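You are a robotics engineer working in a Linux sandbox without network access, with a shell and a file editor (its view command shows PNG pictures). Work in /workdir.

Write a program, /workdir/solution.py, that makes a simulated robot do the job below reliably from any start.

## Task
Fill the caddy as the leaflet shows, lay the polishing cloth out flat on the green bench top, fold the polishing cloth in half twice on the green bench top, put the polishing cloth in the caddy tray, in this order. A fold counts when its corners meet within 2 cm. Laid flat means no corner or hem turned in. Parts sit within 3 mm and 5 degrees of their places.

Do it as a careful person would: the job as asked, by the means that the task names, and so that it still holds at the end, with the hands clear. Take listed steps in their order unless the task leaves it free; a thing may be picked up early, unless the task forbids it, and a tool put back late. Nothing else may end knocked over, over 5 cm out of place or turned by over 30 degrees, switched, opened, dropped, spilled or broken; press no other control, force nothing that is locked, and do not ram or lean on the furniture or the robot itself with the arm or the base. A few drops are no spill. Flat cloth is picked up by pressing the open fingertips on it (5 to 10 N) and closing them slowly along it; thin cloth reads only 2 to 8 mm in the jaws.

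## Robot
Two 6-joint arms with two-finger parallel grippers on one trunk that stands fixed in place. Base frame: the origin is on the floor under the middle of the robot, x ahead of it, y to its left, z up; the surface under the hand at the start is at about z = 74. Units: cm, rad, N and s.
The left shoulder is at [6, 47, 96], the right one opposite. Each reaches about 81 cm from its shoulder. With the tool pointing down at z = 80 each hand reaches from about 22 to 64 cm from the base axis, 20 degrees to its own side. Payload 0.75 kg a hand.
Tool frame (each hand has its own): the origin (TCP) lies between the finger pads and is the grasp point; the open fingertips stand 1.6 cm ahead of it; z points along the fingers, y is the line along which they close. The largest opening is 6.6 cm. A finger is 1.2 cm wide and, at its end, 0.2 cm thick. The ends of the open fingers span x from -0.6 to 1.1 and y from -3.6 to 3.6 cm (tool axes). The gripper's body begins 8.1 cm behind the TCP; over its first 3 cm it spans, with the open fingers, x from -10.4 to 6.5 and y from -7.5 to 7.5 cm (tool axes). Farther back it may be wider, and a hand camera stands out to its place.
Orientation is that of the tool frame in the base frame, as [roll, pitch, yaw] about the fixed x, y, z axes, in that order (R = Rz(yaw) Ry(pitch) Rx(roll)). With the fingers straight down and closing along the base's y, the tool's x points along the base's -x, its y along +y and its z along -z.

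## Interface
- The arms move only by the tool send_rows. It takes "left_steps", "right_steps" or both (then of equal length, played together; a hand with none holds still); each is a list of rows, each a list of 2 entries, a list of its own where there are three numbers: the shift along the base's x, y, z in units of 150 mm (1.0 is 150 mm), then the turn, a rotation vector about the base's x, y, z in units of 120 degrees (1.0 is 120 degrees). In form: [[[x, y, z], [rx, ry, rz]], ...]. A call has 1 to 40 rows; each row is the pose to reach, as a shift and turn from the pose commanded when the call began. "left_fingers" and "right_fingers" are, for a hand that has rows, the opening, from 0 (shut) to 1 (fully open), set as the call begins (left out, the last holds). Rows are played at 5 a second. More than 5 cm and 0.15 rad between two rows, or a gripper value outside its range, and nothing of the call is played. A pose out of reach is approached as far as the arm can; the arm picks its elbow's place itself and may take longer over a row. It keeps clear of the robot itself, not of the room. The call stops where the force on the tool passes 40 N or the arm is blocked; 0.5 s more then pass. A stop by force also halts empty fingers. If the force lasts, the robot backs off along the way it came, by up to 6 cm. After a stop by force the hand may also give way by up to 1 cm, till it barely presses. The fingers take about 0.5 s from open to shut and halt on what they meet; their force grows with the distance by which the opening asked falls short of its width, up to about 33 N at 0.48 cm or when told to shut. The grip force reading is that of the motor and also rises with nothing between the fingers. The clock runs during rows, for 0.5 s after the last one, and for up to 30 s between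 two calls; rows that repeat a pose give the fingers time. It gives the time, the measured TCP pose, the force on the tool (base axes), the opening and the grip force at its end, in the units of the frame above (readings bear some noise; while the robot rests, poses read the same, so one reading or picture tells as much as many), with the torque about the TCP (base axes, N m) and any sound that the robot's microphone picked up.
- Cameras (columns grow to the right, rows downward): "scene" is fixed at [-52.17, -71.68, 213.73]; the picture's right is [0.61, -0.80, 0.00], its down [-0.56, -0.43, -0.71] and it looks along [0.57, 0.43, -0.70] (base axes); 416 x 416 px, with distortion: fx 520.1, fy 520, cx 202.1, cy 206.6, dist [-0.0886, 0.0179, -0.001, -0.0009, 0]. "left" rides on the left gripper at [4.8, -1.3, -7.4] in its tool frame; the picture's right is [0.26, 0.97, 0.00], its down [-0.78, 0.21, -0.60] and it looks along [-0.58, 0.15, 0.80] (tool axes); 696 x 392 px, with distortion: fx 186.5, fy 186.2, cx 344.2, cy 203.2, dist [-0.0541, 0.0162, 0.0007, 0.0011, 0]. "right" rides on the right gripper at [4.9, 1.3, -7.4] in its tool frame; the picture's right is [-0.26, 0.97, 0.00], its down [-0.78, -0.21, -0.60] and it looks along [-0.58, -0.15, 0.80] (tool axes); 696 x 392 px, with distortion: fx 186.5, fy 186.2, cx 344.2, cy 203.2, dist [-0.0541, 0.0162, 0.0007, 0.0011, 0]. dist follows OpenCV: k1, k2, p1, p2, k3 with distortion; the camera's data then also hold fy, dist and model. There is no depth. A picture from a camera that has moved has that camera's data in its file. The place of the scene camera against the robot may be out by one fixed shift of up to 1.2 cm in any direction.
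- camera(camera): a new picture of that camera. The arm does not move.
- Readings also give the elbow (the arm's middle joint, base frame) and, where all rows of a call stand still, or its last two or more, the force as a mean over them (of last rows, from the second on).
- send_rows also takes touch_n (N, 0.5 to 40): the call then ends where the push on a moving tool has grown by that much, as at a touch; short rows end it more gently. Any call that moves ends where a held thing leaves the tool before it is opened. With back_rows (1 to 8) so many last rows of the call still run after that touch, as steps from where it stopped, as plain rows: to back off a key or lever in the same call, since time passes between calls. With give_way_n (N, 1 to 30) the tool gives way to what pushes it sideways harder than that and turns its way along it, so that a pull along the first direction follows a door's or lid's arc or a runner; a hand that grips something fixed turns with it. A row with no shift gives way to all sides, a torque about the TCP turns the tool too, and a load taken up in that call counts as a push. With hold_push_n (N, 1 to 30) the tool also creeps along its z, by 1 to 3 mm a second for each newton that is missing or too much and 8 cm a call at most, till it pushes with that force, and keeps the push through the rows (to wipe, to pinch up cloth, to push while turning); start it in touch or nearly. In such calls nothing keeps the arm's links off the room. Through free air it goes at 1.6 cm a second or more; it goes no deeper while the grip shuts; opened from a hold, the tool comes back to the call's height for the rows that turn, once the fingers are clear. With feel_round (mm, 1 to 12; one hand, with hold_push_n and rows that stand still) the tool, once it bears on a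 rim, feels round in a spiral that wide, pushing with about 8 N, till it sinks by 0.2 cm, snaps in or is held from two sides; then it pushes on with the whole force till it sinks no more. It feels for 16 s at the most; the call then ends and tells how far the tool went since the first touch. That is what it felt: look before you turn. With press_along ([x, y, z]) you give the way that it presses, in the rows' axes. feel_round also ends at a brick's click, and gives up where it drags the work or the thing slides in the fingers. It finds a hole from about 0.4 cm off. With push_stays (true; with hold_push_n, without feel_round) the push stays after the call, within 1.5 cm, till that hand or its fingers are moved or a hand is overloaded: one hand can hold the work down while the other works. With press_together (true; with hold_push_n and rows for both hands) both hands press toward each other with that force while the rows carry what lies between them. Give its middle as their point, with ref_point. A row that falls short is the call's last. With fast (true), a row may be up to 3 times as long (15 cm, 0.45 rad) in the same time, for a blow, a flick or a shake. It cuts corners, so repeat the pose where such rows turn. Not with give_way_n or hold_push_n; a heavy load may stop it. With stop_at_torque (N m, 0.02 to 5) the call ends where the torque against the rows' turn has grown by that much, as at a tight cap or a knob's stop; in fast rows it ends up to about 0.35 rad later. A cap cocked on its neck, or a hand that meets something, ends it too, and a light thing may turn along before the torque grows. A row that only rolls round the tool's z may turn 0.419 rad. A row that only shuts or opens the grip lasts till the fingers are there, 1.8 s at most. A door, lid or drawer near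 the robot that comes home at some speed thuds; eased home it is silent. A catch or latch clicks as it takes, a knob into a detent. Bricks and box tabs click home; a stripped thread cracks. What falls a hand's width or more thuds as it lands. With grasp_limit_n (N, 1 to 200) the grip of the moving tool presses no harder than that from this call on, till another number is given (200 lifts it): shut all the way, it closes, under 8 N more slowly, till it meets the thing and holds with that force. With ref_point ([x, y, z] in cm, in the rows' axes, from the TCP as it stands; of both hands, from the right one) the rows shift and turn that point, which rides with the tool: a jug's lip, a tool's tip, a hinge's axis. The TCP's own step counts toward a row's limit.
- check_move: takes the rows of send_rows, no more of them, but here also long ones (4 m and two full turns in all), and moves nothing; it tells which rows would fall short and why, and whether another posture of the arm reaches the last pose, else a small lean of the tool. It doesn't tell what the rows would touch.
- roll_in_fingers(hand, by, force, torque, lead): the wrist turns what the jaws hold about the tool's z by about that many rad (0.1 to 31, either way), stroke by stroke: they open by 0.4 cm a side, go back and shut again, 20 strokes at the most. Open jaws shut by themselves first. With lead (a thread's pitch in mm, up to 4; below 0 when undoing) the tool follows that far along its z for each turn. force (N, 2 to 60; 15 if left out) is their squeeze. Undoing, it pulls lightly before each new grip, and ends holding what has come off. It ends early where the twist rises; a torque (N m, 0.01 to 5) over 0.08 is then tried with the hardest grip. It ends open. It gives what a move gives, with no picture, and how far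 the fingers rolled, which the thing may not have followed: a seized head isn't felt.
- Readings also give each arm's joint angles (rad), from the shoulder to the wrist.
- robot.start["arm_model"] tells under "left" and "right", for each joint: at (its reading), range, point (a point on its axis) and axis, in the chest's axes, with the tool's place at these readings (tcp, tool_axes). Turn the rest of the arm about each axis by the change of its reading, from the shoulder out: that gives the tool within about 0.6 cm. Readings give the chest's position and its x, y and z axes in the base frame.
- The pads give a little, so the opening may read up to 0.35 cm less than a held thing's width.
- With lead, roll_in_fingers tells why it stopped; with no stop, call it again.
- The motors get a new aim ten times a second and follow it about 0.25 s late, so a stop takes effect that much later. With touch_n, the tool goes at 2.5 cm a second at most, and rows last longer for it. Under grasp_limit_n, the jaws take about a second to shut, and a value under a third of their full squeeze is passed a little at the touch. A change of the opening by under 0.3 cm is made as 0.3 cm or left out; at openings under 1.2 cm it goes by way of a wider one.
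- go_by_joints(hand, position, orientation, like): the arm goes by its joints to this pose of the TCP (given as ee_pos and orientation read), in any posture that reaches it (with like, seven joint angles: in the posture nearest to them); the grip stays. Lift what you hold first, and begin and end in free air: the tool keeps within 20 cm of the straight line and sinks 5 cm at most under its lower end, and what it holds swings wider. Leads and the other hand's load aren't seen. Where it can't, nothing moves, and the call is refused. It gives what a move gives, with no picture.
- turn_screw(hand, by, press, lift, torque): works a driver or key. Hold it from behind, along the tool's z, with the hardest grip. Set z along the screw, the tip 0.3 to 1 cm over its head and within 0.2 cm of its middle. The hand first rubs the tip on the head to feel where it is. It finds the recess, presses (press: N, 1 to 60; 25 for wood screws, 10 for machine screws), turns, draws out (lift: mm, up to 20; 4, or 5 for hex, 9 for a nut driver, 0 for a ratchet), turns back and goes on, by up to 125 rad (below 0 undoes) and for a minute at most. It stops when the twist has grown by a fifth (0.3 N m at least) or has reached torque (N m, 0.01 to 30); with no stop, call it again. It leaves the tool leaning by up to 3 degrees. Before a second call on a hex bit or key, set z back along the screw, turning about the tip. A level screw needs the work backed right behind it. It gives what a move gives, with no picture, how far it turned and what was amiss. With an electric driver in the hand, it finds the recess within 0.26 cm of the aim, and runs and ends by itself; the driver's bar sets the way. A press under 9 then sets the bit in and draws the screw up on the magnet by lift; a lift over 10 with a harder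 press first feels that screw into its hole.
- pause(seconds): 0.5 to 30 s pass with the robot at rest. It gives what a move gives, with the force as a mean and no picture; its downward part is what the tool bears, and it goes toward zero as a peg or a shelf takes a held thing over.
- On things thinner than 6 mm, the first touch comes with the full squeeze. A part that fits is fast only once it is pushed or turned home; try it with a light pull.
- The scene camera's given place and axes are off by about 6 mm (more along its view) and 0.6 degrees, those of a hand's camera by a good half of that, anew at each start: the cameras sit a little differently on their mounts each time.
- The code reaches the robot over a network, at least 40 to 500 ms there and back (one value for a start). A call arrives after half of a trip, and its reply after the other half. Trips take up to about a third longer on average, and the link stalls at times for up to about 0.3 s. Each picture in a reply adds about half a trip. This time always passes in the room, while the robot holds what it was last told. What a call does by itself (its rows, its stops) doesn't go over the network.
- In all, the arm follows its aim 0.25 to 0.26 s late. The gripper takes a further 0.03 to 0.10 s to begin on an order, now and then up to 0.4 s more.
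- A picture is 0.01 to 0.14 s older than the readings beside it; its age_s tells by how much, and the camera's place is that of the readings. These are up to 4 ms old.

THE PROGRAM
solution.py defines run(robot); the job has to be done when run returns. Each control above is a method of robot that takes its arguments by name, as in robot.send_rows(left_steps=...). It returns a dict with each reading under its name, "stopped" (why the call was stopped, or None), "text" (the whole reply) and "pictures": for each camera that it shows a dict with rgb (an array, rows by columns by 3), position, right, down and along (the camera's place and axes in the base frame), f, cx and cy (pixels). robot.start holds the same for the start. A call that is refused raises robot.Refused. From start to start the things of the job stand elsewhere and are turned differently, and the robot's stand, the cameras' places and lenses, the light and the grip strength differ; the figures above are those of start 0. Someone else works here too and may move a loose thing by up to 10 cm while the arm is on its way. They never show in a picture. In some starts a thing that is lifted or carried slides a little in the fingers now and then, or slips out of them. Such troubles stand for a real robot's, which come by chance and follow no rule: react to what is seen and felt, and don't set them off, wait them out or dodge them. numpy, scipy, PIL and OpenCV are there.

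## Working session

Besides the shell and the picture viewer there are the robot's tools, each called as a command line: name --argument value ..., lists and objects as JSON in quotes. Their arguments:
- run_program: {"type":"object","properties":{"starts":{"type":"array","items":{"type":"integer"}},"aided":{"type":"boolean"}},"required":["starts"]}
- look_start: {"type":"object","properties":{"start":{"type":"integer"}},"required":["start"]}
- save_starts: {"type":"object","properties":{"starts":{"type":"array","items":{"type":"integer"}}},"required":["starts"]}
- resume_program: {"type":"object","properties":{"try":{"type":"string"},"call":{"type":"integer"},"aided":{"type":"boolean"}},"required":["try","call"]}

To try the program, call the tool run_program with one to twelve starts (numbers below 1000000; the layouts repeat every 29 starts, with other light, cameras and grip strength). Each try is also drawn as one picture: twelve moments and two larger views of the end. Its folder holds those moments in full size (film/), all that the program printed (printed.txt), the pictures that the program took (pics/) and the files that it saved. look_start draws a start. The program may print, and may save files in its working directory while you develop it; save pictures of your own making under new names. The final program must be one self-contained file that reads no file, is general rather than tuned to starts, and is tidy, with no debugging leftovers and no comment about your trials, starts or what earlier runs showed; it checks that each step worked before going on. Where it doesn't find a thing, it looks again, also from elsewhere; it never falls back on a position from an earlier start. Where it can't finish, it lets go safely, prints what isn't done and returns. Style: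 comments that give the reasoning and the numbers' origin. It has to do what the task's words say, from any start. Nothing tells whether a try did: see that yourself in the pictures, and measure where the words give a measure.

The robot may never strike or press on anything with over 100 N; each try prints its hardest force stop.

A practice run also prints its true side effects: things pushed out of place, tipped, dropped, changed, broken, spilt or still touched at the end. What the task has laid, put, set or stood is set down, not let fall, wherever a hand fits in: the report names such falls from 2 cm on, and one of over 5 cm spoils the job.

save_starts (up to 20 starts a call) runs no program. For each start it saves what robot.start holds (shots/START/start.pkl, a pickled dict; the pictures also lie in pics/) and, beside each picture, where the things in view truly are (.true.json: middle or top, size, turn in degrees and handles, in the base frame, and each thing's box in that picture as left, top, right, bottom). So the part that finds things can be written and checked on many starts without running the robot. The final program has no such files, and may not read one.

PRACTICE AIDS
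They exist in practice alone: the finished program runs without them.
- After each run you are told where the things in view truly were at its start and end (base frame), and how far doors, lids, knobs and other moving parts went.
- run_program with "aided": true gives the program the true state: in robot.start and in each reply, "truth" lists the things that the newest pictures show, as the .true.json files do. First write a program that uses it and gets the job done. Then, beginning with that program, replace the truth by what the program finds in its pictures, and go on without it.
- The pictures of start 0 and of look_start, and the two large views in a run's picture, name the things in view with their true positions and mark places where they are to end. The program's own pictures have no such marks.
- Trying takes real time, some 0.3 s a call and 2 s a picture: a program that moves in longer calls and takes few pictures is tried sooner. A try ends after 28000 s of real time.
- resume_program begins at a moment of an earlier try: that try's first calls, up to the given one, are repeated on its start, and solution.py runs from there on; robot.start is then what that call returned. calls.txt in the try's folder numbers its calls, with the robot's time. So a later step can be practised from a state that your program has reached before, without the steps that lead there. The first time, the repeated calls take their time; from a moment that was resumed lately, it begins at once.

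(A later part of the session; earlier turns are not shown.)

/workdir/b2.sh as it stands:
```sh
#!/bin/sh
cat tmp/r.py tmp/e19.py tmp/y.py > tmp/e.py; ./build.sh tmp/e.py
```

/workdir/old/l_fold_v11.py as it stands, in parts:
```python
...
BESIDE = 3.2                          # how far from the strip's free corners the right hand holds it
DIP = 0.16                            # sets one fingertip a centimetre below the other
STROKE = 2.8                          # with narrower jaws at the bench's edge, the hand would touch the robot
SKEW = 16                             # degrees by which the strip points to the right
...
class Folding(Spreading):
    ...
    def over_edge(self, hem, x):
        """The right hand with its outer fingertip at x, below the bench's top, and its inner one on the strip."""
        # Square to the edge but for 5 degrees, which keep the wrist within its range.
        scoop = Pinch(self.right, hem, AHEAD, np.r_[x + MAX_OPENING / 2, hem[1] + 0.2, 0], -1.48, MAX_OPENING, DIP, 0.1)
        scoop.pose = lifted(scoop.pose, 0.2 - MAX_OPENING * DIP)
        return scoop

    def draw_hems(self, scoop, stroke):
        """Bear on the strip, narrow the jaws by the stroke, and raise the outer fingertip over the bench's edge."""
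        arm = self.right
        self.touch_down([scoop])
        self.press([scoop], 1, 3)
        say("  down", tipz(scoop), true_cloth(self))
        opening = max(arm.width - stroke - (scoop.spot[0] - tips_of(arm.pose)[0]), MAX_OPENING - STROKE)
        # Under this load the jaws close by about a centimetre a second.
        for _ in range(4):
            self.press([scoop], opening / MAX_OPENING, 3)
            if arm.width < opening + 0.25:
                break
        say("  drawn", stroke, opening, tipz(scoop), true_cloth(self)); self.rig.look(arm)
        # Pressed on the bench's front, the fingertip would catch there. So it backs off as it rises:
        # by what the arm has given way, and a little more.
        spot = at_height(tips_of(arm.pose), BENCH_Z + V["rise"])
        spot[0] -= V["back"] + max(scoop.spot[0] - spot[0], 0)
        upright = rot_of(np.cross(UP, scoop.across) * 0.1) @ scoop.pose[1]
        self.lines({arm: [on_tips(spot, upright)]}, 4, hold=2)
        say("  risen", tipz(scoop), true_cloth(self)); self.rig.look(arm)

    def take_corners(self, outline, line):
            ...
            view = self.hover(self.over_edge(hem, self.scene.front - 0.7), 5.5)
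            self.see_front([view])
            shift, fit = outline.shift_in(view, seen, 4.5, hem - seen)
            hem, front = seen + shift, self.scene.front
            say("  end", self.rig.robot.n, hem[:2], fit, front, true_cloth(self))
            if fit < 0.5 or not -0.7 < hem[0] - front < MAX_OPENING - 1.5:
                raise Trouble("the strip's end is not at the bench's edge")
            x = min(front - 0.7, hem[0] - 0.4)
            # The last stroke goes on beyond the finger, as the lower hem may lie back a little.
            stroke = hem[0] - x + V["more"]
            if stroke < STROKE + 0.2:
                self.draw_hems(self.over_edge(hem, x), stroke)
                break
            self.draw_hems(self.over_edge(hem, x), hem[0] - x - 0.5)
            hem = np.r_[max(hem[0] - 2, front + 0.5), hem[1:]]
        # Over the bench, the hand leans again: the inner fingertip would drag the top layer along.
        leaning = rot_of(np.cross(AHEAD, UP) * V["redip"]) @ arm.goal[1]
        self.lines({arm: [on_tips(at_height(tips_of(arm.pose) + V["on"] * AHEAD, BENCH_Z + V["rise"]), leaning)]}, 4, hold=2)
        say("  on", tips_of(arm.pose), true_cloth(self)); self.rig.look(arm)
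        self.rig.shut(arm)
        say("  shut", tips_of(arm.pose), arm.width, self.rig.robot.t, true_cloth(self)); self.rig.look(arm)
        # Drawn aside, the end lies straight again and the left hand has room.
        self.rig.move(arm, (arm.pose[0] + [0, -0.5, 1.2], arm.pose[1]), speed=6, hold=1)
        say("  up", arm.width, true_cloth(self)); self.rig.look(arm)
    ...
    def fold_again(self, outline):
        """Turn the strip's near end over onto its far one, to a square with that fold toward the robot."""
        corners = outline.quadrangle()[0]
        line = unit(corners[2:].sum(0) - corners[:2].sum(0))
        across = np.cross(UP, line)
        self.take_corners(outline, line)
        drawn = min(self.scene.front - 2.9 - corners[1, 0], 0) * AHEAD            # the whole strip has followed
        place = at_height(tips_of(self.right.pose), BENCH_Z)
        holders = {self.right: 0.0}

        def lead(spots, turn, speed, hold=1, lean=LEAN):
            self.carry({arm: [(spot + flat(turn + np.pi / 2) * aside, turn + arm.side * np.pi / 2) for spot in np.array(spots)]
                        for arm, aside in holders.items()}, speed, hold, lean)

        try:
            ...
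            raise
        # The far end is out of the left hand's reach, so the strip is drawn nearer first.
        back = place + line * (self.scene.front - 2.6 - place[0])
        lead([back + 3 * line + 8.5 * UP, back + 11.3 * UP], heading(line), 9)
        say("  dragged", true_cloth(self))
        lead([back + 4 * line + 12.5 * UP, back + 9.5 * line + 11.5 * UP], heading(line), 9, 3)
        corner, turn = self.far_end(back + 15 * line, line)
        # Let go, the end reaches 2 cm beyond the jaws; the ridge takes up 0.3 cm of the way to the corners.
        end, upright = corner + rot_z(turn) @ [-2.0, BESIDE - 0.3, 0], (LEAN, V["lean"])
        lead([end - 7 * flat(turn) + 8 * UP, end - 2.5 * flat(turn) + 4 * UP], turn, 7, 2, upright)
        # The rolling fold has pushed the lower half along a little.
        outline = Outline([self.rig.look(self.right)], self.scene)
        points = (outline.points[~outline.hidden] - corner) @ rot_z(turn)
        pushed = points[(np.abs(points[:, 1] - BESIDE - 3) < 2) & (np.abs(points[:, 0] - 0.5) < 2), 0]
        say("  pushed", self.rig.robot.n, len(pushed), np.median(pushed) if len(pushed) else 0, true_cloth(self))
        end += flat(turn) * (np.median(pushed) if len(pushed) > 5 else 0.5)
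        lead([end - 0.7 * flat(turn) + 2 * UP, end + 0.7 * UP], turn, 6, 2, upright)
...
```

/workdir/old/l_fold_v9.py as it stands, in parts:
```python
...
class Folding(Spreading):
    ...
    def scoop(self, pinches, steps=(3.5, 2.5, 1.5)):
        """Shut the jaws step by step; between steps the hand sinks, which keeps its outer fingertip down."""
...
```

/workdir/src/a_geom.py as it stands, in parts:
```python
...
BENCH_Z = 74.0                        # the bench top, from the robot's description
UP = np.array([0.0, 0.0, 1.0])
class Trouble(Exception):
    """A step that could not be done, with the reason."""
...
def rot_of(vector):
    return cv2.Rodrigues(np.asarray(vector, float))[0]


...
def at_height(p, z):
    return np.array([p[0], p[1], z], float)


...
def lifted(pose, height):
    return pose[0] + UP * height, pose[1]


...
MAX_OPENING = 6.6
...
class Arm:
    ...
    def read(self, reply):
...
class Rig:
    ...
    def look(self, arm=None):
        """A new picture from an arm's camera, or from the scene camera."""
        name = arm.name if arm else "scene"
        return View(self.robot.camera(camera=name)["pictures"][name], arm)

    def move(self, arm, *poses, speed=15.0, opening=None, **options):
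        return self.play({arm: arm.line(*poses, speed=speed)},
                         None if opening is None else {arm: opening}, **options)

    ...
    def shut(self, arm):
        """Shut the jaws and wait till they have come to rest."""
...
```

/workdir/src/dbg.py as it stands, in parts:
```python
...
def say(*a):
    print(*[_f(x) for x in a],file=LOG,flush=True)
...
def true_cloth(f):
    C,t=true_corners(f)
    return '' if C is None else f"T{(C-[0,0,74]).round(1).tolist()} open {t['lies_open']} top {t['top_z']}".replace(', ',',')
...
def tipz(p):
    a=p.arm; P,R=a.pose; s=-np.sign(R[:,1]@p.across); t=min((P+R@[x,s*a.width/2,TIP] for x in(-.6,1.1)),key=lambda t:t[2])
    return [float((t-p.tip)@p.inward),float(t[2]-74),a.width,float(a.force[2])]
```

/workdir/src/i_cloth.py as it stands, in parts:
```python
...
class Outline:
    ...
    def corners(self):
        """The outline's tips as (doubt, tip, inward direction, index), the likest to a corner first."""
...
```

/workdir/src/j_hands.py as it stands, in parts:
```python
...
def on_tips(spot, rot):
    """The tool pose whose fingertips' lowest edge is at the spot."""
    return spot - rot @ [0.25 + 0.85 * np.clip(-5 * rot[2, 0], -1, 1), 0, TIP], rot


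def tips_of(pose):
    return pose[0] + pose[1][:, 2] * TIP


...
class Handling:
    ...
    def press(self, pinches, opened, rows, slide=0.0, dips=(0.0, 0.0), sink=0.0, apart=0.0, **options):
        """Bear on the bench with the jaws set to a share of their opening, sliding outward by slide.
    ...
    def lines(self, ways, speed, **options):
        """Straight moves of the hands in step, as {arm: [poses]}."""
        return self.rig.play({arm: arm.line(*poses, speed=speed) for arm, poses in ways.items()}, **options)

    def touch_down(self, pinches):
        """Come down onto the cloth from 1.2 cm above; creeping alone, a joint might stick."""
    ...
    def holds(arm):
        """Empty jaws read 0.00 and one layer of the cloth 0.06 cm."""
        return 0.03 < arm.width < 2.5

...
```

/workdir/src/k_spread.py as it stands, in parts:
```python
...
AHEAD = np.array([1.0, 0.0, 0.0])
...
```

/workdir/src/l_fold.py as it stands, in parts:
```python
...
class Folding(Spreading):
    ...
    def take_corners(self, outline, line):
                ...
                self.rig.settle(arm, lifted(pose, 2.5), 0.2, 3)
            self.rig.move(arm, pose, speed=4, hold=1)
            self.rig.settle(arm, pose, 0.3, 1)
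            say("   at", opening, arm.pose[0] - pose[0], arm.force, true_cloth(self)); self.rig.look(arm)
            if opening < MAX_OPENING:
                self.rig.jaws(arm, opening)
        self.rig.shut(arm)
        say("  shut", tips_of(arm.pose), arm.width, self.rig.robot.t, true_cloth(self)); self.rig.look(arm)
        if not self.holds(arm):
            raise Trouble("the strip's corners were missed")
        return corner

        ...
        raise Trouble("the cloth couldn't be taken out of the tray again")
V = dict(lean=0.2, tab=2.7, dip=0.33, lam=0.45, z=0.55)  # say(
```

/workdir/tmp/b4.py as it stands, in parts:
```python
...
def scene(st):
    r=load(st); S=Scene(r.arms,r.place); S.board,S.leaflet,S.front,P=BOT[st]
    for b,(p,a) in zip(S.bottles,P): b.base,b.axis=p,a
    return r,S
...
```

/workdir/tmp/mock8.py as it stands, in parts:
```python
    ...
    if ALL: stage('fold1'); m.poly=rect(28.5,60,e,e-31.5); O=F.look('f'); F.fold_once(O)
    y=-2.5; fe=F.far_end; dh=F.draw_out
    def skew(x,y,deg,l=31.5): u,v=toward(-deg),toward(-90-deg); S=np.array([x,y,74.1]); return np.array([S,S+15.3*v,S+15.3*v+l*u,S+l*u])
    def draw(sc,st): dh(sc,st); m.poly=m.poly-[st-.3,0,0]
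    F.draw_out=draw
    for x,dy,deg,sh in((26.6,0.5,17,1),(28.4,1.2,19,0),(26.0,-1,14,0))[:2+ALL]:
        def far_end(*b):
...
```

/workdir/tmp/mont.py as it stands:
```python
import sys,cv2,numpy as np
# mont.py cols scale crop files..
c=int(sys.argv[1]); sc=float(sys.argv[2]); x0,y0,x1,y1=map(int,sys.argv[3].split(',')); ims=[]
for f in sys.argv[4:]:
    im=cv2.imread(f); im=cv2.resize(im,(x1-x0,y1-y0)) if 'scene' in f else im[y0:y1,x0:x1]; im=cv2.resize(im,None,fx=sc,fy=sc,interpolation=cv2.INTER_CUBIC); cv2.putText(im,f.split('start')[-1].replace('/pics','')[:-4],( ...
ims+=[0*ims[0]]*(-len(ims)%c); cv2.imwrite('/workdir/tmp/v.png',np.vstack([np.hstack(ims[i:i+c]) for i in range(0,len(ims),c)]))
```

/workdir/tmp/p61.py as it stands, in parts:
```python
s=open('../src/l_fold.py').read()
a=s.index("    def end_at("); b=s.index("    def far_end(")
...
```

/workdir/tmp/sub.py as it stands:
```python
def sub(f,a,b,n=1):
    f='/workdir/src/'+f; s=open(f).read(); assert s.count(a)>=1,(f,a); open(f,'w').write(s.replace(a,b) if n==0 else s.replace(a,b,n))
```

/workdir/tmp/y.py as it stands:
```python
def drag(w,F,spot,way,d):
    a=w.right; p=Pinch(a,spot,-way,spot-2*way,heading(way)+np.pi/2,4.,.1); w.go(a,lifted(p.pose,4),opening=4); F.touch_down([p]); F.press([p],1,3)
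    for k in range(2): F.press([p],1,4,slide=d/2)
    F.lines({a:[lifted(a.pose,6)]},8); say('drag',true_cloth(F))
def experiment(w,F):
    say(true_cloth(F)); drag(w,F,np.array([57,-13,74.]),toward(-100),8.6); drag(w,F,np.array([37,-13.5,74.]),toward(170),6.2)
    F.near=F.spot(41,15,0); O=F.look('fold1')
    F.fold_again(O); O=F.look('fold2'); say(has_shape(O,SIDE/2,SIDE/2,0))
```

```bash
cd /workdir; cp src/l_fold.py old/l_fold_v12.py; cp old/l_fold_v11.py src/l_fold.py
cd tmp; cat > p65.py <<'E'
from sub import sub
s=open('../src/l_fold.py').read()
a=s.index("        # Over the bench, the hand leans again"); b=s.index("        if not self.holds(arm):\n            raise Trouble(\"the strip's corners couldn't")
s=s[:a]+'''        # The hems stick to the pad. So the hand rises as it shuts: pushed along, they would form a pleat.
        pose = arm.pose[0], arm.goal[1]
        for step, opening in enumerate(np.linspace(arm.width, 1.4, 5), 1):
            self.lines({arm: [lifted(pose, V["step"] * step)]}, 5, opening={arm: opening})
            say("   rising", tips_of(arm.pose), arm.width, true_cloth(self)); self.rig.look(arm)
        self.rig.shut(arm)
        say("  shut", tips_of(arm.pose), arm.width, self.rig.robot.t, true_cloth(self)); self.rig.look(arm)
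        # Lowered and drawn aside, the end lies straight again and the left hand has room.
        self.rig.move(arm, (pose[0] + [-0.5, -0.5, 1.3], pose[1]), speed=6, hold=1)
        say("  down", arm.width, true_cloth(self)); self.rig.look(arm)
'''+s[b:]
s=s[:s.index("V = dict(")]+'V = dict(more=0.9, rise=0.8, back=0.4, lean=0.3, step=0.72)  # say(\n'
s=s.replace("[-2.0, BESIDE - 0.3, 0]","[-1.2, BESIDE - 0.3, 0]").replace("self.scene.front - 2.9 - corners[1, 0]","self.scene.front - 2.4 - corners[1, 0]")
open('../src/l_fold.py','w').write(s)
s=open('mock8.py').read()
s=s.replace("dh=F.draw_out","dh=F.draw_hems").replace("m.poly=m.poly-[st-.3,0,0]","m.poly=m.poly-[.7*(min(st,2.8)-.7),0,0]").replace("F.draw_out=draw","F.draw_hems=draw").replace("((26.6,0.5,17,1),(28.4,1.2,19,0),(26.0,-1,14,0))","((29.2,0.5,16,1),(29.9,1.2,18,0),(28.5,-1,13,0))")
open('mock8.py','w').write(s)
E
python3 p65.py; sed -i 's/toward(170),6.2)/toward(170),3.7)/' y.py; cd ..; ./b2.sh; cd tmp; python3 mock8.py 14 -f 2>&1 | cut -c1-160 | uniq | grep -v "hands 1\." | head -40
```

```text
===== 14
-- fold2 4
True
  MOCK gap right 0.5 [ 27.14 -12.43  76.56]
  MOCK gap right 0.1 [ 27.14 -12.43  75.75]
  MOCK gap right 0.1 [ 27.14 -12.43  75.21]
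  MOCK gap right 0.2 [ 27.09 -12.39  75.45]
TROUBLE the strip's corners couldn't be scooped up
-- fold2 48
True
  MOCK gap right 0.5 [ 27.14 -11.66  76.56]
  MOCK gap right 0.1 [ 27.14 -11.66  75.75]
  MOCK gap right 0.1 [ 27.14 -11.66  75.21]
  MOCK gap right 0.2 [ 27.09 -11.63  75.45]
TROUBLE the strip's corners couldn't be scooped up
-- tray 90
-- tray 132
-- clear 176
-- clear 210
-- end 243
```

resume_program --try "034_start482" --call 149 --aided true

```text
start 482: the program ran to its end; ended at 442 s after 62 calls; force stops 0; side effects: none; picture: runs/054_start482/film.png
truly, at the start (base frame, cm): lemon oil bottle middle [50.4, 42.7, 79.9], turned 168.0 degrees; paste wax jar middle [51.6, 35.4, 78.2], turned -148.0 degrees; nut lubricant stick middle [36.6, 48.6, 75.0], turned -3.0 degrees; lacquer gloss bottle middle [57.1, 50.9, 75.6], turned 176.0 degrees; string cleaner bottle middle [66.1, 36.6, 76.6], turned 118.0 degrees; polishing cloth middle [43.0, -33.9, 76.1], its own corners [[38.2, -29.5, 74.1], [34.2, -37.4, 74.4], [49.4, -34.6, 74.1], [48.4, -23.7, 74.1]], 21% lying open; green bench top top [64.8, -1.5, 74.0], turned 90.0 degrees; caddy tray top [40.3, 19.0, 74.6], turned -90.0 degrees; care caddy middle [44.3, 19.0, 75.6], turned -90.0 degrees; brown work board middle [45.9, 38.4, 74.6], turned -94.0 degrees; caddy leaflet middle [78.0, 25.5, 87.3], turned -92.0 degrees
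truly, at the end (base frame, cm): lemon oil bottle middle [50.4, 42.7, 79.9], turned 168.0 degrees; paste wax jar middle [51.6, 35.4, 78.2], turned -148.0 degrees; nut lubricant stick middle [36.6, 48.6, 75.0], turned -3.0 degrees; lacquer gloss bottle middle [57.1, 50.9, 75.6], turned 176.0 degrees; string cleaner bottle middle [66.1, 36.6, 76.6], turned 118.0 degrees; polishing cloth middle [40.6, -13.4, 74.2], its own corners [[53.1, -25.6, 74.1], [23.8, -14.4, 73.9], [23.0, -13.7, 74.2], [51.5, -26.6, 74.1]], 51% lying open; green bench top top [64.8, -1.5, 74.0], turned 90.0 degrees; caddy tray top [40.3, 19.0, 74.6], turned -90.0 degrees; brown work board middle [45.9, 38.4, 74.6], turned -94.0 degrees; care caddy middle [44.3, 19.0, 75.6], turned -90.0 degrees
EXC ~~~~~~~~^^^^^^^^^^^^^^^
  File "solution.py", line 2647, in take_corners
    raise Trouble("the strip's corners couldn't be scooped up")
<run_path>.Trouble: the strip's corners couldn't be scooped up
```

```bash
cd /workdir; cat runs/054*/log.txt | cut -c1-300; ls runs/054*/pics/*.png | xargs -n1 basename | tr '\n' ' '
```

```text
T[[61.3,-17.0,0.2],[29.8,-17.4,0.1],[29.8,-17.7,0.3],[61.1,-18.1,0.1]] open 0.51 top 75.6
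drag T[[58.2,-25.4,0.1],[28.3,-15.7,0.1],[28.1,-15.9,0.3],[57.6,-26.3,0.1]] open 0.51 top 75.7
drag T[[56.0,-25.2,0.1],[26.3,-14.7,0.1],[25.6,-14.6,0.2],[55.0,-26.1,0.1]] open 0.52 top 75.7
  front 24.4 69.0 0.0 67.91
LOOK fold1 20 390.2 1 0.51 [31.36, 16.01, 32.3, 15.61] 0.83 T[[56.0,-25.2,0.1],[26.3,-14.7,0.1],[25.6,-14.6,0.2],[55.0,-26.1,0.1]] open 0.52 top 75.7
  front 25.05 65.0 0.0 64.27
  end 22 [26.72, -12.39] 0.949999988079071 25.05 T[[56.0,-25.2,0.1],[26.3,-14.7,0.1],[25.6,-14.6,0.2],[55.0,-26.1,0.1]] open 0.52 top 75.7
  down [-2.05, -0.88, 6.59, 12.7] T[[56.0,-25.2,0.1],[26.4,-14.5,0.1],[25.7,-14.2,0.3],[54.9,-26.1,0.1]] open 0.52 top 75.7
  drawn 1.87 4.91 [-1.74, -0.66, 5.51, 14.4] T[[55.4,-25.1,0.1],[25.7,-14.3,0.1],[25.0,-14.2,0.1],[54.2,-26.1,0.1]] open 0.52 top 75.7
  risen [-1.68, 0.49, 4.96, -1.9] T[[55.1,-25.1,0.1],[25.4,-14.3,0.1],[24.7,-14.0,0.1],[53.8,-26.1,0.1]] open 0.52 top 75.6
  front 25.1 57.0 0.0 56.36
  end 35 [25.75, -11.79] 0.9200000166893005 25.1 T[[55.1,-25.1,0.1],[25.4,-14.3,0.1],[24.7,-14.0,0.1],[53.8,-26.1,0.1]] open 0.52 top 75.6
  down [-1.21, -0.74, 6.55, 10.6] T[[55.1,-25.1,0.1],[25.5,-14.1,0.1],[24.8,-13.8,0.1],[53.8,-26.1,0.1]] open 0.52 top 75.6
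  drawn 2.25 4.3 [-0.79, -0.53, 5.0, 11.6] T[[54.1,-24.9,0.1],[24.7,-14.1,0.1],[24.1,-13.6,0.2],[52.8,-25.9,0.1]] open 0.52 top 75.7
  risen [-0.84, 0.19, 4.25, 0.8] T[[53.5,-24.8,0.1],[24.2,-14.0,0.1],[23.8,-13.2,1.4],[52.0,-25.8,0.1]] open 0.51 top 75.7
   rising [26.9, -11.37, 74.37] 4.25 T[[53.5,-24.8,0.1],[24.2,-14.1,0.1],[23.7,-13.3,1.4],[52.0,-25.8,0.1]] open 0.51 top 75.7
   rising [26.88, -11.3, 75.85] 3.55 T[[53.5,-24.8,0.1],[24.1,-13.9,0.1],[24.2,-13.1,2.3],[52.0,-25.8,0.1]] open 0.51 top 76.3
   rising [26.95, -11.23, 76.49] 2.85 T[[53.5,-24.8,0.1],[24.1,-13.9,0.1],[24.7,-13.1,3.0],[52.0,-25.8,0.1]] open 0.51 top 77.0
   rising [26.9, -11.37, 77.14] 2.15 T[[53.5,-24.8,0.1],[24.1,-14.0,-0.1],[23.3,-13.3,0.2],[52.0,-25.8,0.1]] open 0.51 top 75.6
   rising [26.94, -11.39, 77.85] 1.33 T[[53.5,-24.8,0.1],[24.1,-14.0,-0.1],[23.3,-13.3,0.2],[52.0,-25.8,0.1]] open 0.51 top 75.6
  shut [26.87, -11.25, 78.01] 0.0 439.9 T[[53.5,-24.8,0.1],[24.1,-14.0,-0.1],[23.3,-13.3,0.2],[52.0,-25.8,0.1]] open 0.51 top 75.6
  down 0.0 T[[53.5,-24.8,0.1],[24.1,-14.0,-0.1],[23.3,-13.3,0.2],[52.0,-25.8,0.1]] open 0.51 top 75.6
Traceback (most recent call last):
  File "solution.py", line 2836, in run
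    try: main(spy)
         ~~~~^^^^^
  File "solution.py", line 2906, in main
    try: experiment(w,F)
         ~~~~~~~~~~^^^^^
  File "solution.py", line 2917, in experiment
    F.fold_again(O); O=F.look('fold2'); say(has_shape(O,SIDE/2,SIDE/2,0))
    ~~~~~~~~~~~~^^^
  File "solution.py", line 2679, in fold_again
    self.take_corners(outline, line)
    ~~~~~~~~~~~~~~~~~^^^^^^^^^^^^^^^
  File "solution.py", line 2647, in take_corners
    raise Trouble("the strip's corners couldn't be scooped up")
<run_path>.Trouble: the strip's corners couldn't be scooped up

185_right.png 186_left.png 187_right.png 206_right.png 209_right.png 218_right.png 220_right.png 222_right.png 233_right.png 235_right.png 237_right.png 239_right.png 241_right.png 243_right.png 245_right.png 249_right.png 251_right.png 
```

```bash
cd /workdir; python3 tmp/mont.py 3 1.3 150,60,480,330 runs/054*/pics/{222,233,235,237,239,241,243,245,249}_right.png
```

```text
(no output)
```

View /workdir/tmp/v.png

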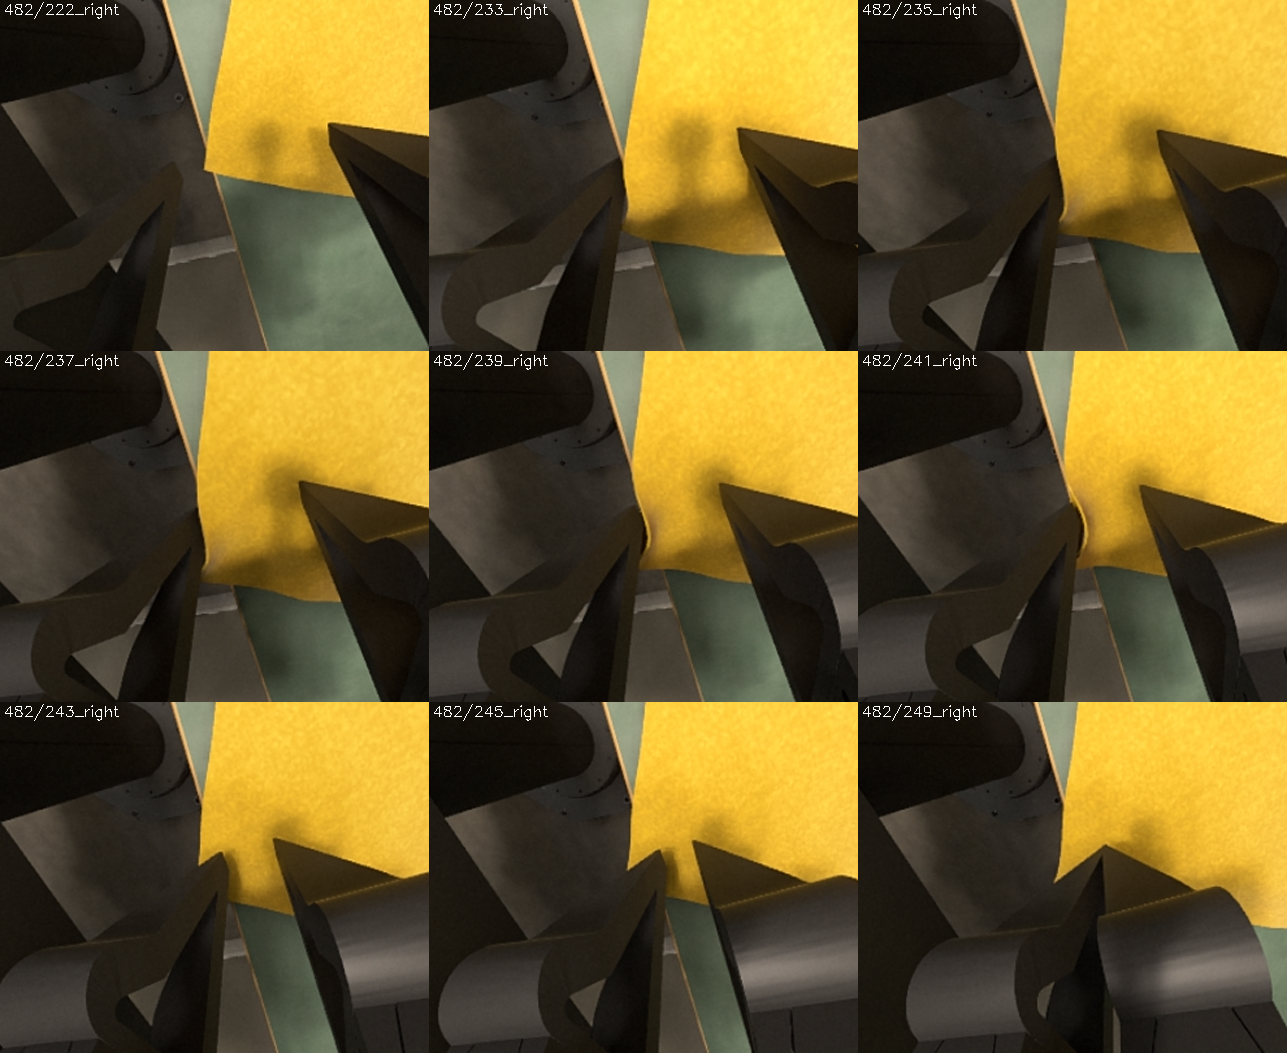

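```bash
cd /workdir
cd tmp; cat > p66.py <<'E'
s=open('../src/l_fold.py').read()
a=s.index("    def draw_hems("); b=s.index("        # Pressed on the bench's front")
s=s[:a]+'''    def draw_hems(self, scoop, stroke):
        """Bear on the strip, draw it along by the stroke, and raise the outer fingertip over the bench's edge."""
        arm = self.right
        self.touch_down([scoop])
        self.press([scoop], 1, 3)
        say("  down", tipz(scoop), true_cloth(self))
        # The outer fingertip ends on the bench's front, and the hand swings outward for the rest.
        inner = tips_of(arm.pose)[0] + arm.width / 2
        opening = max(inner - stroke - self.scene.front, NARROWEST)
        swing = max(tips_of(arm.pose)[0] - self.scene.front - opening / 2 + V["extra"], 0)
        self.press([scoop], opening / MAX_OPENING, 4, slide=swing / 3, dips=[-swing / 30])
        for _ in range(3):
            say("   drawing", stroke, opening, swing, tipz(scoop), arm.grip, true_cloth(self))
            if arm.width < opening + 0.25:
                break
            self.press([scoop], opening / MAX_OPENING, 3, slide=0.25)
        self.rig.look(arm)  # say(
'''+s[b:]
a=s.index("        spot = at_height(tips_of(arm.pose), BENCH_Z + V[\"rise\"])"); b=s.index("        say(\"  risen\"")
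s=s[:a]+'''        spot = at_height(tips_of(arm.pose), BENCH_Z + V["rise"]) - V["back"] * AHEAD
        upright = rot_of(np.cross(UP, scoop.across) * 0.11) @ scoop.pose[1]
        self.lines({arm: [on_tips(spot, upright)]}, 4, hold=2, opening={arm: max(arm.width, opening)})
'''+s[b:]
a=s.index("            # The last stroke goes on beyond"); b=s.index("        # The hems stick to the pad.")
s=s[:a]+'''            # The last stroke goes on well beyond the finger, as the lower hem may lie back a little.
            if hem[0] - front < 0.9:
                self.draw_hems(self.over_edge(hem, x), hem[0] - front + V["more"])
                break
            self.draw_hems(self.over_edge(hem, x), hem[0] - front - 0.2)
            hem = np.r_[max(hem[0] - 2.3, front + 0.2), hem[1:]]
'''+s[b:]
a=s.index("        # The hems stick to the pad."); b=s.index("            say(\"   rising\"")
s=s[:a]+'''        # The hand rises a little as it shuts, or its inner fingertip would draw the top layer into a pleat.
        pose = arm.goal
        for opening, rise in V["steps"]:
            self.lines({arm: [lifted(pose, rise)]}, 4, hold=1, opening={arm: opening})
'''+s[b:]
s=s.replace("STROKE = 2.8                          # with narrower","NARROWEST = 3.7                       # with narrower")
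s=s.replace("(pose[0] + [-0.5, -0.5, 1.3], pose[1])","(pose[0] + [0, -0.5, 1.2], pose[1])")
s=s[:s.index("V = dict(")]+'V = dict(more=1.9, rise=0.8, back=0.35, lean=0.3, extra=0.3, steps=((3.0, 0.4), (2.2, 0.75), (1.4, 0.95)))  # say(\n'
s=s.replace("[-1.2, BESIDE - 0.3, 0]","[-2.2, BESIDE - 0.3, 0]")
open('../src/l_fold.py','w').write(s)
E
python3 p66.py; grep -n "WRIST_TO_TCP =" ../src/*.py; sed -i 's/toward(170),3.7)/toward(170),4.4)/' y.py; cd ..; ./b2.sh; cd tmp; python3 mock8.py 14 -f 2>&1 | cut -c1-160 | uniq | grep -v "hands 1\." | head -20
```

```text
../src/a_geom.py:131:FOREARM, WRIST_TO_TCP = 30.0, 20.0
===== 14
-- fold2 4
True
  MOCK gap right 0.5 [ 27.14 -12.43  76.56]
  MOCK gap right 0.1 [ 27.14 -12.43  75.75]
  MOCK gap right 0.1 [ 27.14 -12.43  75.21]
  MOCK gap right -0.1 [ 26.79 -12.46  75.17]
  MOCK gap right -0.0 [ 26.75 -12.42  75.42]
  MOCK gap right 0.5 [ 27.14 -12.43  76.56]
  MOCK gap right 0.1 [ 27.14 -12.43  75.75]
  MOCK gap right 0.1 [ 27.14 -12.43  75.21]
  MOCK gap right -0.1 [ 26.81 -12.46  75.17]
  MOCK gap right 0.0 [ 26.77 -12.42  75.42]
  MOCK gap right 0.5 [ 27.14 -12.43  76.56]
  MOCK gap right 0.1 [ 27.14 -12.43  75.75]
  MOCK gap right 0.1 [ 27.14 -12.43  75.21]
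  MOCK gap right -0.1 [ 26.81 -12.46  75.17]
  MOCK gap right 0.0 [ 26.77 -12.42  75.42]
  MOCK gap right 0.5 [ 27.14 -12.43  76.56]
  MOCK gap right 0.1 [ 27.14 -12.43  75.75]
```

resume_program --try "034_start482" --call 149 --aided true

```text
start 482: the program ran to its end; ended at 504 s after 91 calls; force stops 0; side effects: none; picture: runs/055_start482/film.png
truly, at the start (base frame, cm): lemon oil bottle middle [50.4, 42.7, 79.9], turned 168.0 degrees; paste wax jar middle [51.6, 35.4, 78.2], turned -148.0 degrees; nut lubricant stick middle [36.6, 48.6, 75.0], turned -3.0 degrees; lacquer gloss bottle middle [57.1, 50.9, 75.6], turned 176.0 degrees; string cleaner bottle middle [66.1, 36.6, 76.6], turned 118.0 degrees; polishing cloth middle [43.0, -33.9, 76.1], its own corners [[38.2, -29.5, 74.1], [34.2, -37.4, 74.4], [49.4, -34.6, 74.1], [48.4, -23.7, 74.1]], 21% lying open; green bench top top [64.8, -1.5, 74.0], turned 90.0 degrees; caddy tray top [40.3, 19.0, 74.6], turned -90.0 degrees; care caddy middle [44.3, 19.0, 75.6], turned -90.0 degrees; brown work board middle [45.9, 38.4, 74.6], turned -94.0 degrees; caddy leaflet middle [78.0, 25.5, 87.3], turned -92.0 degrees
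truly, at the end (base frame, cm): lemon oil bottle middle [50.4, 42.7, 79.9], turned 168.0 degrees; paste wax jar middle [51.6, 35.4, 78.2], turned -148.0 degrees; nut lubricant stick middle [36.6, 48.6, 75.0], turned -3.0 degrees; lacquer gloss bottle middle [57.1, 50.9, 75.6], turned 176.0 degrees; string cleaner bottle middle [66.1, 36.6, 76.6], turned 118.0 degrees; polishing cloth middle [41.2, -13.5, 74.6], its own corners [[45.7, -21.3, 74.2], [43.6, -21.7, 76.8], [45.6, -24.0, 74.9], [43.2, -22.8, 74.1]], 28% lying open; green bench top top [64.8, -1.5, 74.0], turned 90.0 degrees; caddy tray top [40.3, 19.0, 74.6], turned -90.0 degrees; brown work board middle [45.9, 38.4, 74.6], turned -94.0 degrees; care caddy middle [44.3, 19.0, 75.6], turned -90.0 degrees
```

```bash
cd /workdir; cat runs/055*/log.txt | cut -c1-240; ls runs/055*/pics/*.png | xargs -n1 basename | tr '\n' ' '
```

```text
T[[61.3,-17.0,0.2],[29.8,-17.4,0.1],[29.8,-17.7,0.3],[61.1,-18.1,0.1]] open 0.51 top 75.6
drag T[[58.1,-25.4,0.1],[28.3,-15.8,0.1],[28.1,-16.0,0.3],[57.6,-26.4,0.1]] open 0.51 top 75.7
drag T[[55.4,-25.1,0.1],[25.7,-14.6,0.1],[25.0,-14.6,0.2],[54.3,-26.0,0.1]] open 0.51 top 75.7
  front 24.4 62.0 0.0 58.53
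LOOK fold1 20 390.2 1 0.52 [31.46, 16.03, 32.27, 15.59] 0.9 T[[55.4,-25.1,0.1],[25.7,-14.6,0.1],[25.0,-14.6,0.2],[54.3,-26.0,0.1]] open 0.51 top 75.7
  front 25.05 61.0 0.0 60.89
  end 22 [26.14, -12.32] 0.9300000071525574 25.05 T[[55.4,-25.1,0.1],[25.7,-14.6,0.1],[25.0,-14.6,0.2],[54.3,-26.0,0.1]] open 0.51 top 75.7
  down [-1.31, -0.86, 6.59, 15.7] T[[55.4,-25.1,0.1],[25.8,-14.5,0.1],[25.1,-14.3,0.3],[54.3,-26.0,0.1]] open 0.52 top 75.6
   drawing 0.89 5.35 0.57 [-1.19, -0.63, 5.62, 6.4] 5.1 T[[54.9,-25.0,0.1],[25.1,-14.4,0.1],[24.4,-14.3,0.2],[53.7,-25.9,0.1]] open 0.52 top 75.7
   drawing 0.89 5.35 0.57 [-1.17, -0.66, 5.62, 15.9] 4.9 T[[54.9,-25.0,0.1],[25.1,-14.4,0.1],[24.4,-14.3,0.2],[53.7,-26.0,0.1]] open 0.52 top 75.7
   drawing 0.89 5.35 0.57 [-1.19, -0.65, 5.59, 7.1] 4.2 T[[54.8,-25.0,0.1],[25.1,-14.4,0.1],[24.4,-14.3,0.2],[53.7,-25.9,0.1]] open 0.52 top 75.7
  risen [-2.17, 0.07, 5.62, 3.1] T[[54.5,-24.8,0.1],[24.7,-14.5,0.1],[23.7,-14.4,0.1],[53.0,-25.8,0.1]] open 0.51 top 75.9
  front 25.1 55.0 0.0 54.87
  end 33 [24.85, -12.12] 0.9100000262260437 25.1 T[[54.5,-24.8,0.1],[24.7,-14.5,0.1],[23.9,-14.4,0.1],[53.1,-25.8,0.1]] open 0.52 top 75.7
  down [-0.28, -0.77, 6.59, 7.4] T[[54.5,-24.8,0.1],[24.8,-14.2,0.1],[24.0,-14.0,0.2],[53.0,-25.9,0.1]] open 0.52 top 75.6
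   drawing 1.65 4.29 0.8 [0.12, -0.39, 4.55, 8.5] 9.4 T[[53.1,-24.5,0.1],[24.5,-14.0,0.1],[23.9,-13.5,0.5],[51.6,-25.6,0.1]] open 0.5 top 76.3
   drawing 1.65 4.29 0.8 [0.11, -0.37, 4.51, 10.9] 9.0 T[[53.0,-24.5,0.1],[24.5,-14.0,0.1],[23.9,-13.5,0.5],[51.6,-25.6,0.1]] open 0.5 top 76.4
  risen [-0.68, 0.42, 4.48, -1.3] T[[52.9,-24.5,0.1],[23.6,-13.8,0.5],[23.2,-13.4,1.8],[51.4,-25.5,0.1]] open 0.51 top 76.0
   rising [26.62, -11.34, 74.76] 2.96 T[[52.9,-24.5,0.1],[24.2,-13.6,1.1],[24.2,-13.4,2.3],[51.4,-25.5,0.1]] open 0.5 top 76.3
   rising [26.83, -11.28, 75.56] 2.18 T[[52.9,-24.5,0.1],[24.8,-13.6,2.4],[25.5,-13.3,3.5],[51.4,-25.5,0.1]] open 0.5 top 77.5
   rising [26.64, -11.5, 75.72] 1.37 T[[52.9,-24.5,0.1],[25.0,-13.7,2.5],[26.3,-13.5,3.6],[51.4,-25.5,0.1]] open 0.5 top 77.6
  shut [26.55, -11.54, 75.82] 0.37 440.4 T[[52.8,-24.5,0.1],[25.2,-13.1,2.3],[25.9,-13.6,3.1],[50.5,-25.8,0.1]] open 0.48 top 77.1
  down 0.37 T[[52.8,-24.5,0.1],[25.4,-13.1,2.4],[26.1,-13.6,3.2],[50.4,-25.9,0.1]] open 0.48 top 77.2
  front 25.1 0.0 0.0 0.0
  fold end 63 [-2.28, 0.0] 0.9300000071525574 [27.62, -0.9, 74.1]
  shut [1.44, 0.13, 0.41, 10.7] T[[52.8,-23.6,0.1],[25.4,-13.1,2.6],[25.7,-13.3,3.2],[50.4,-25.1,0.1]] open 0.46 top 77.2
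  lifted 75 0.37 0.33 stayed 0.14 10.89 T[[52.8,-23.6,0.1],[27.0,-13.0,5.8],[27.0,-13.4,6.3],[50.4,-25.1,0.1]] open 0.44 top 80.7
  dragged T[[45.9,-20.7,0.1],[21.6,-12.3,11.2],[21.8,-12.4,11.6],[43.3,-22.0,0.1]] open 0.41 top 87.4
  far 78 [51.27, -7.77, 74.0] [43.37, -21.97, 74.0] T[[45.8,-20.6,0.1],[29.6,-14.7,10.9],[29.6,-15.0,11.3],[43.2,-21.9,0.1]] open 0.31 top 86.5
  pushed 80 16 0.96 T[[45.8,-20.6,0.1],[38.5,-18.7,4.0],[38.6,-18.9,4.4],[43.2,-21.9,0.1]] open 0.25 top 79.1
  laid [43.67, -18.83, 74.0] [43.65, -18.37, 75.33] T[[45.8,-20.6,0.2],[42.0,-18.4,2.0],[41.9,-18.6,2.0],[43.3,-21.9,0.4]] open 0.24 top 77.0
  released T[[46.1,-20.6,0.2],[44.0,-21.0,2.8],[46.0,-23.3,0.9],[43.6,-22.1,0.1]] open 0.28 top 77.4
  front 24.5 120.0 0.0 120.0
LOOK fold2 91 503.6 2 0.27 [16.72, 16.09, 16.09, 16.92] 2.76 T[[46.1,-20.6,0.2],[44.0,-21.0,2.8],[46.0,-23.3,0.9],[43.6,-22.1,0.1]] open 0.28 top 77.4
False
185_right.png 186_left.png 187_right.png 206_right.png 209_right.png 216_right.png 218_right.png 220_right.png 229_right.png 231_right.png 233_right.png 235_right.png 237_right.png 248_right.png 250_right.png 252_left.png 263_left.png 265_right.png 268_right.png 270_right.png 272_left.png 273_right.png 280_right.png 282_right.png 
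```

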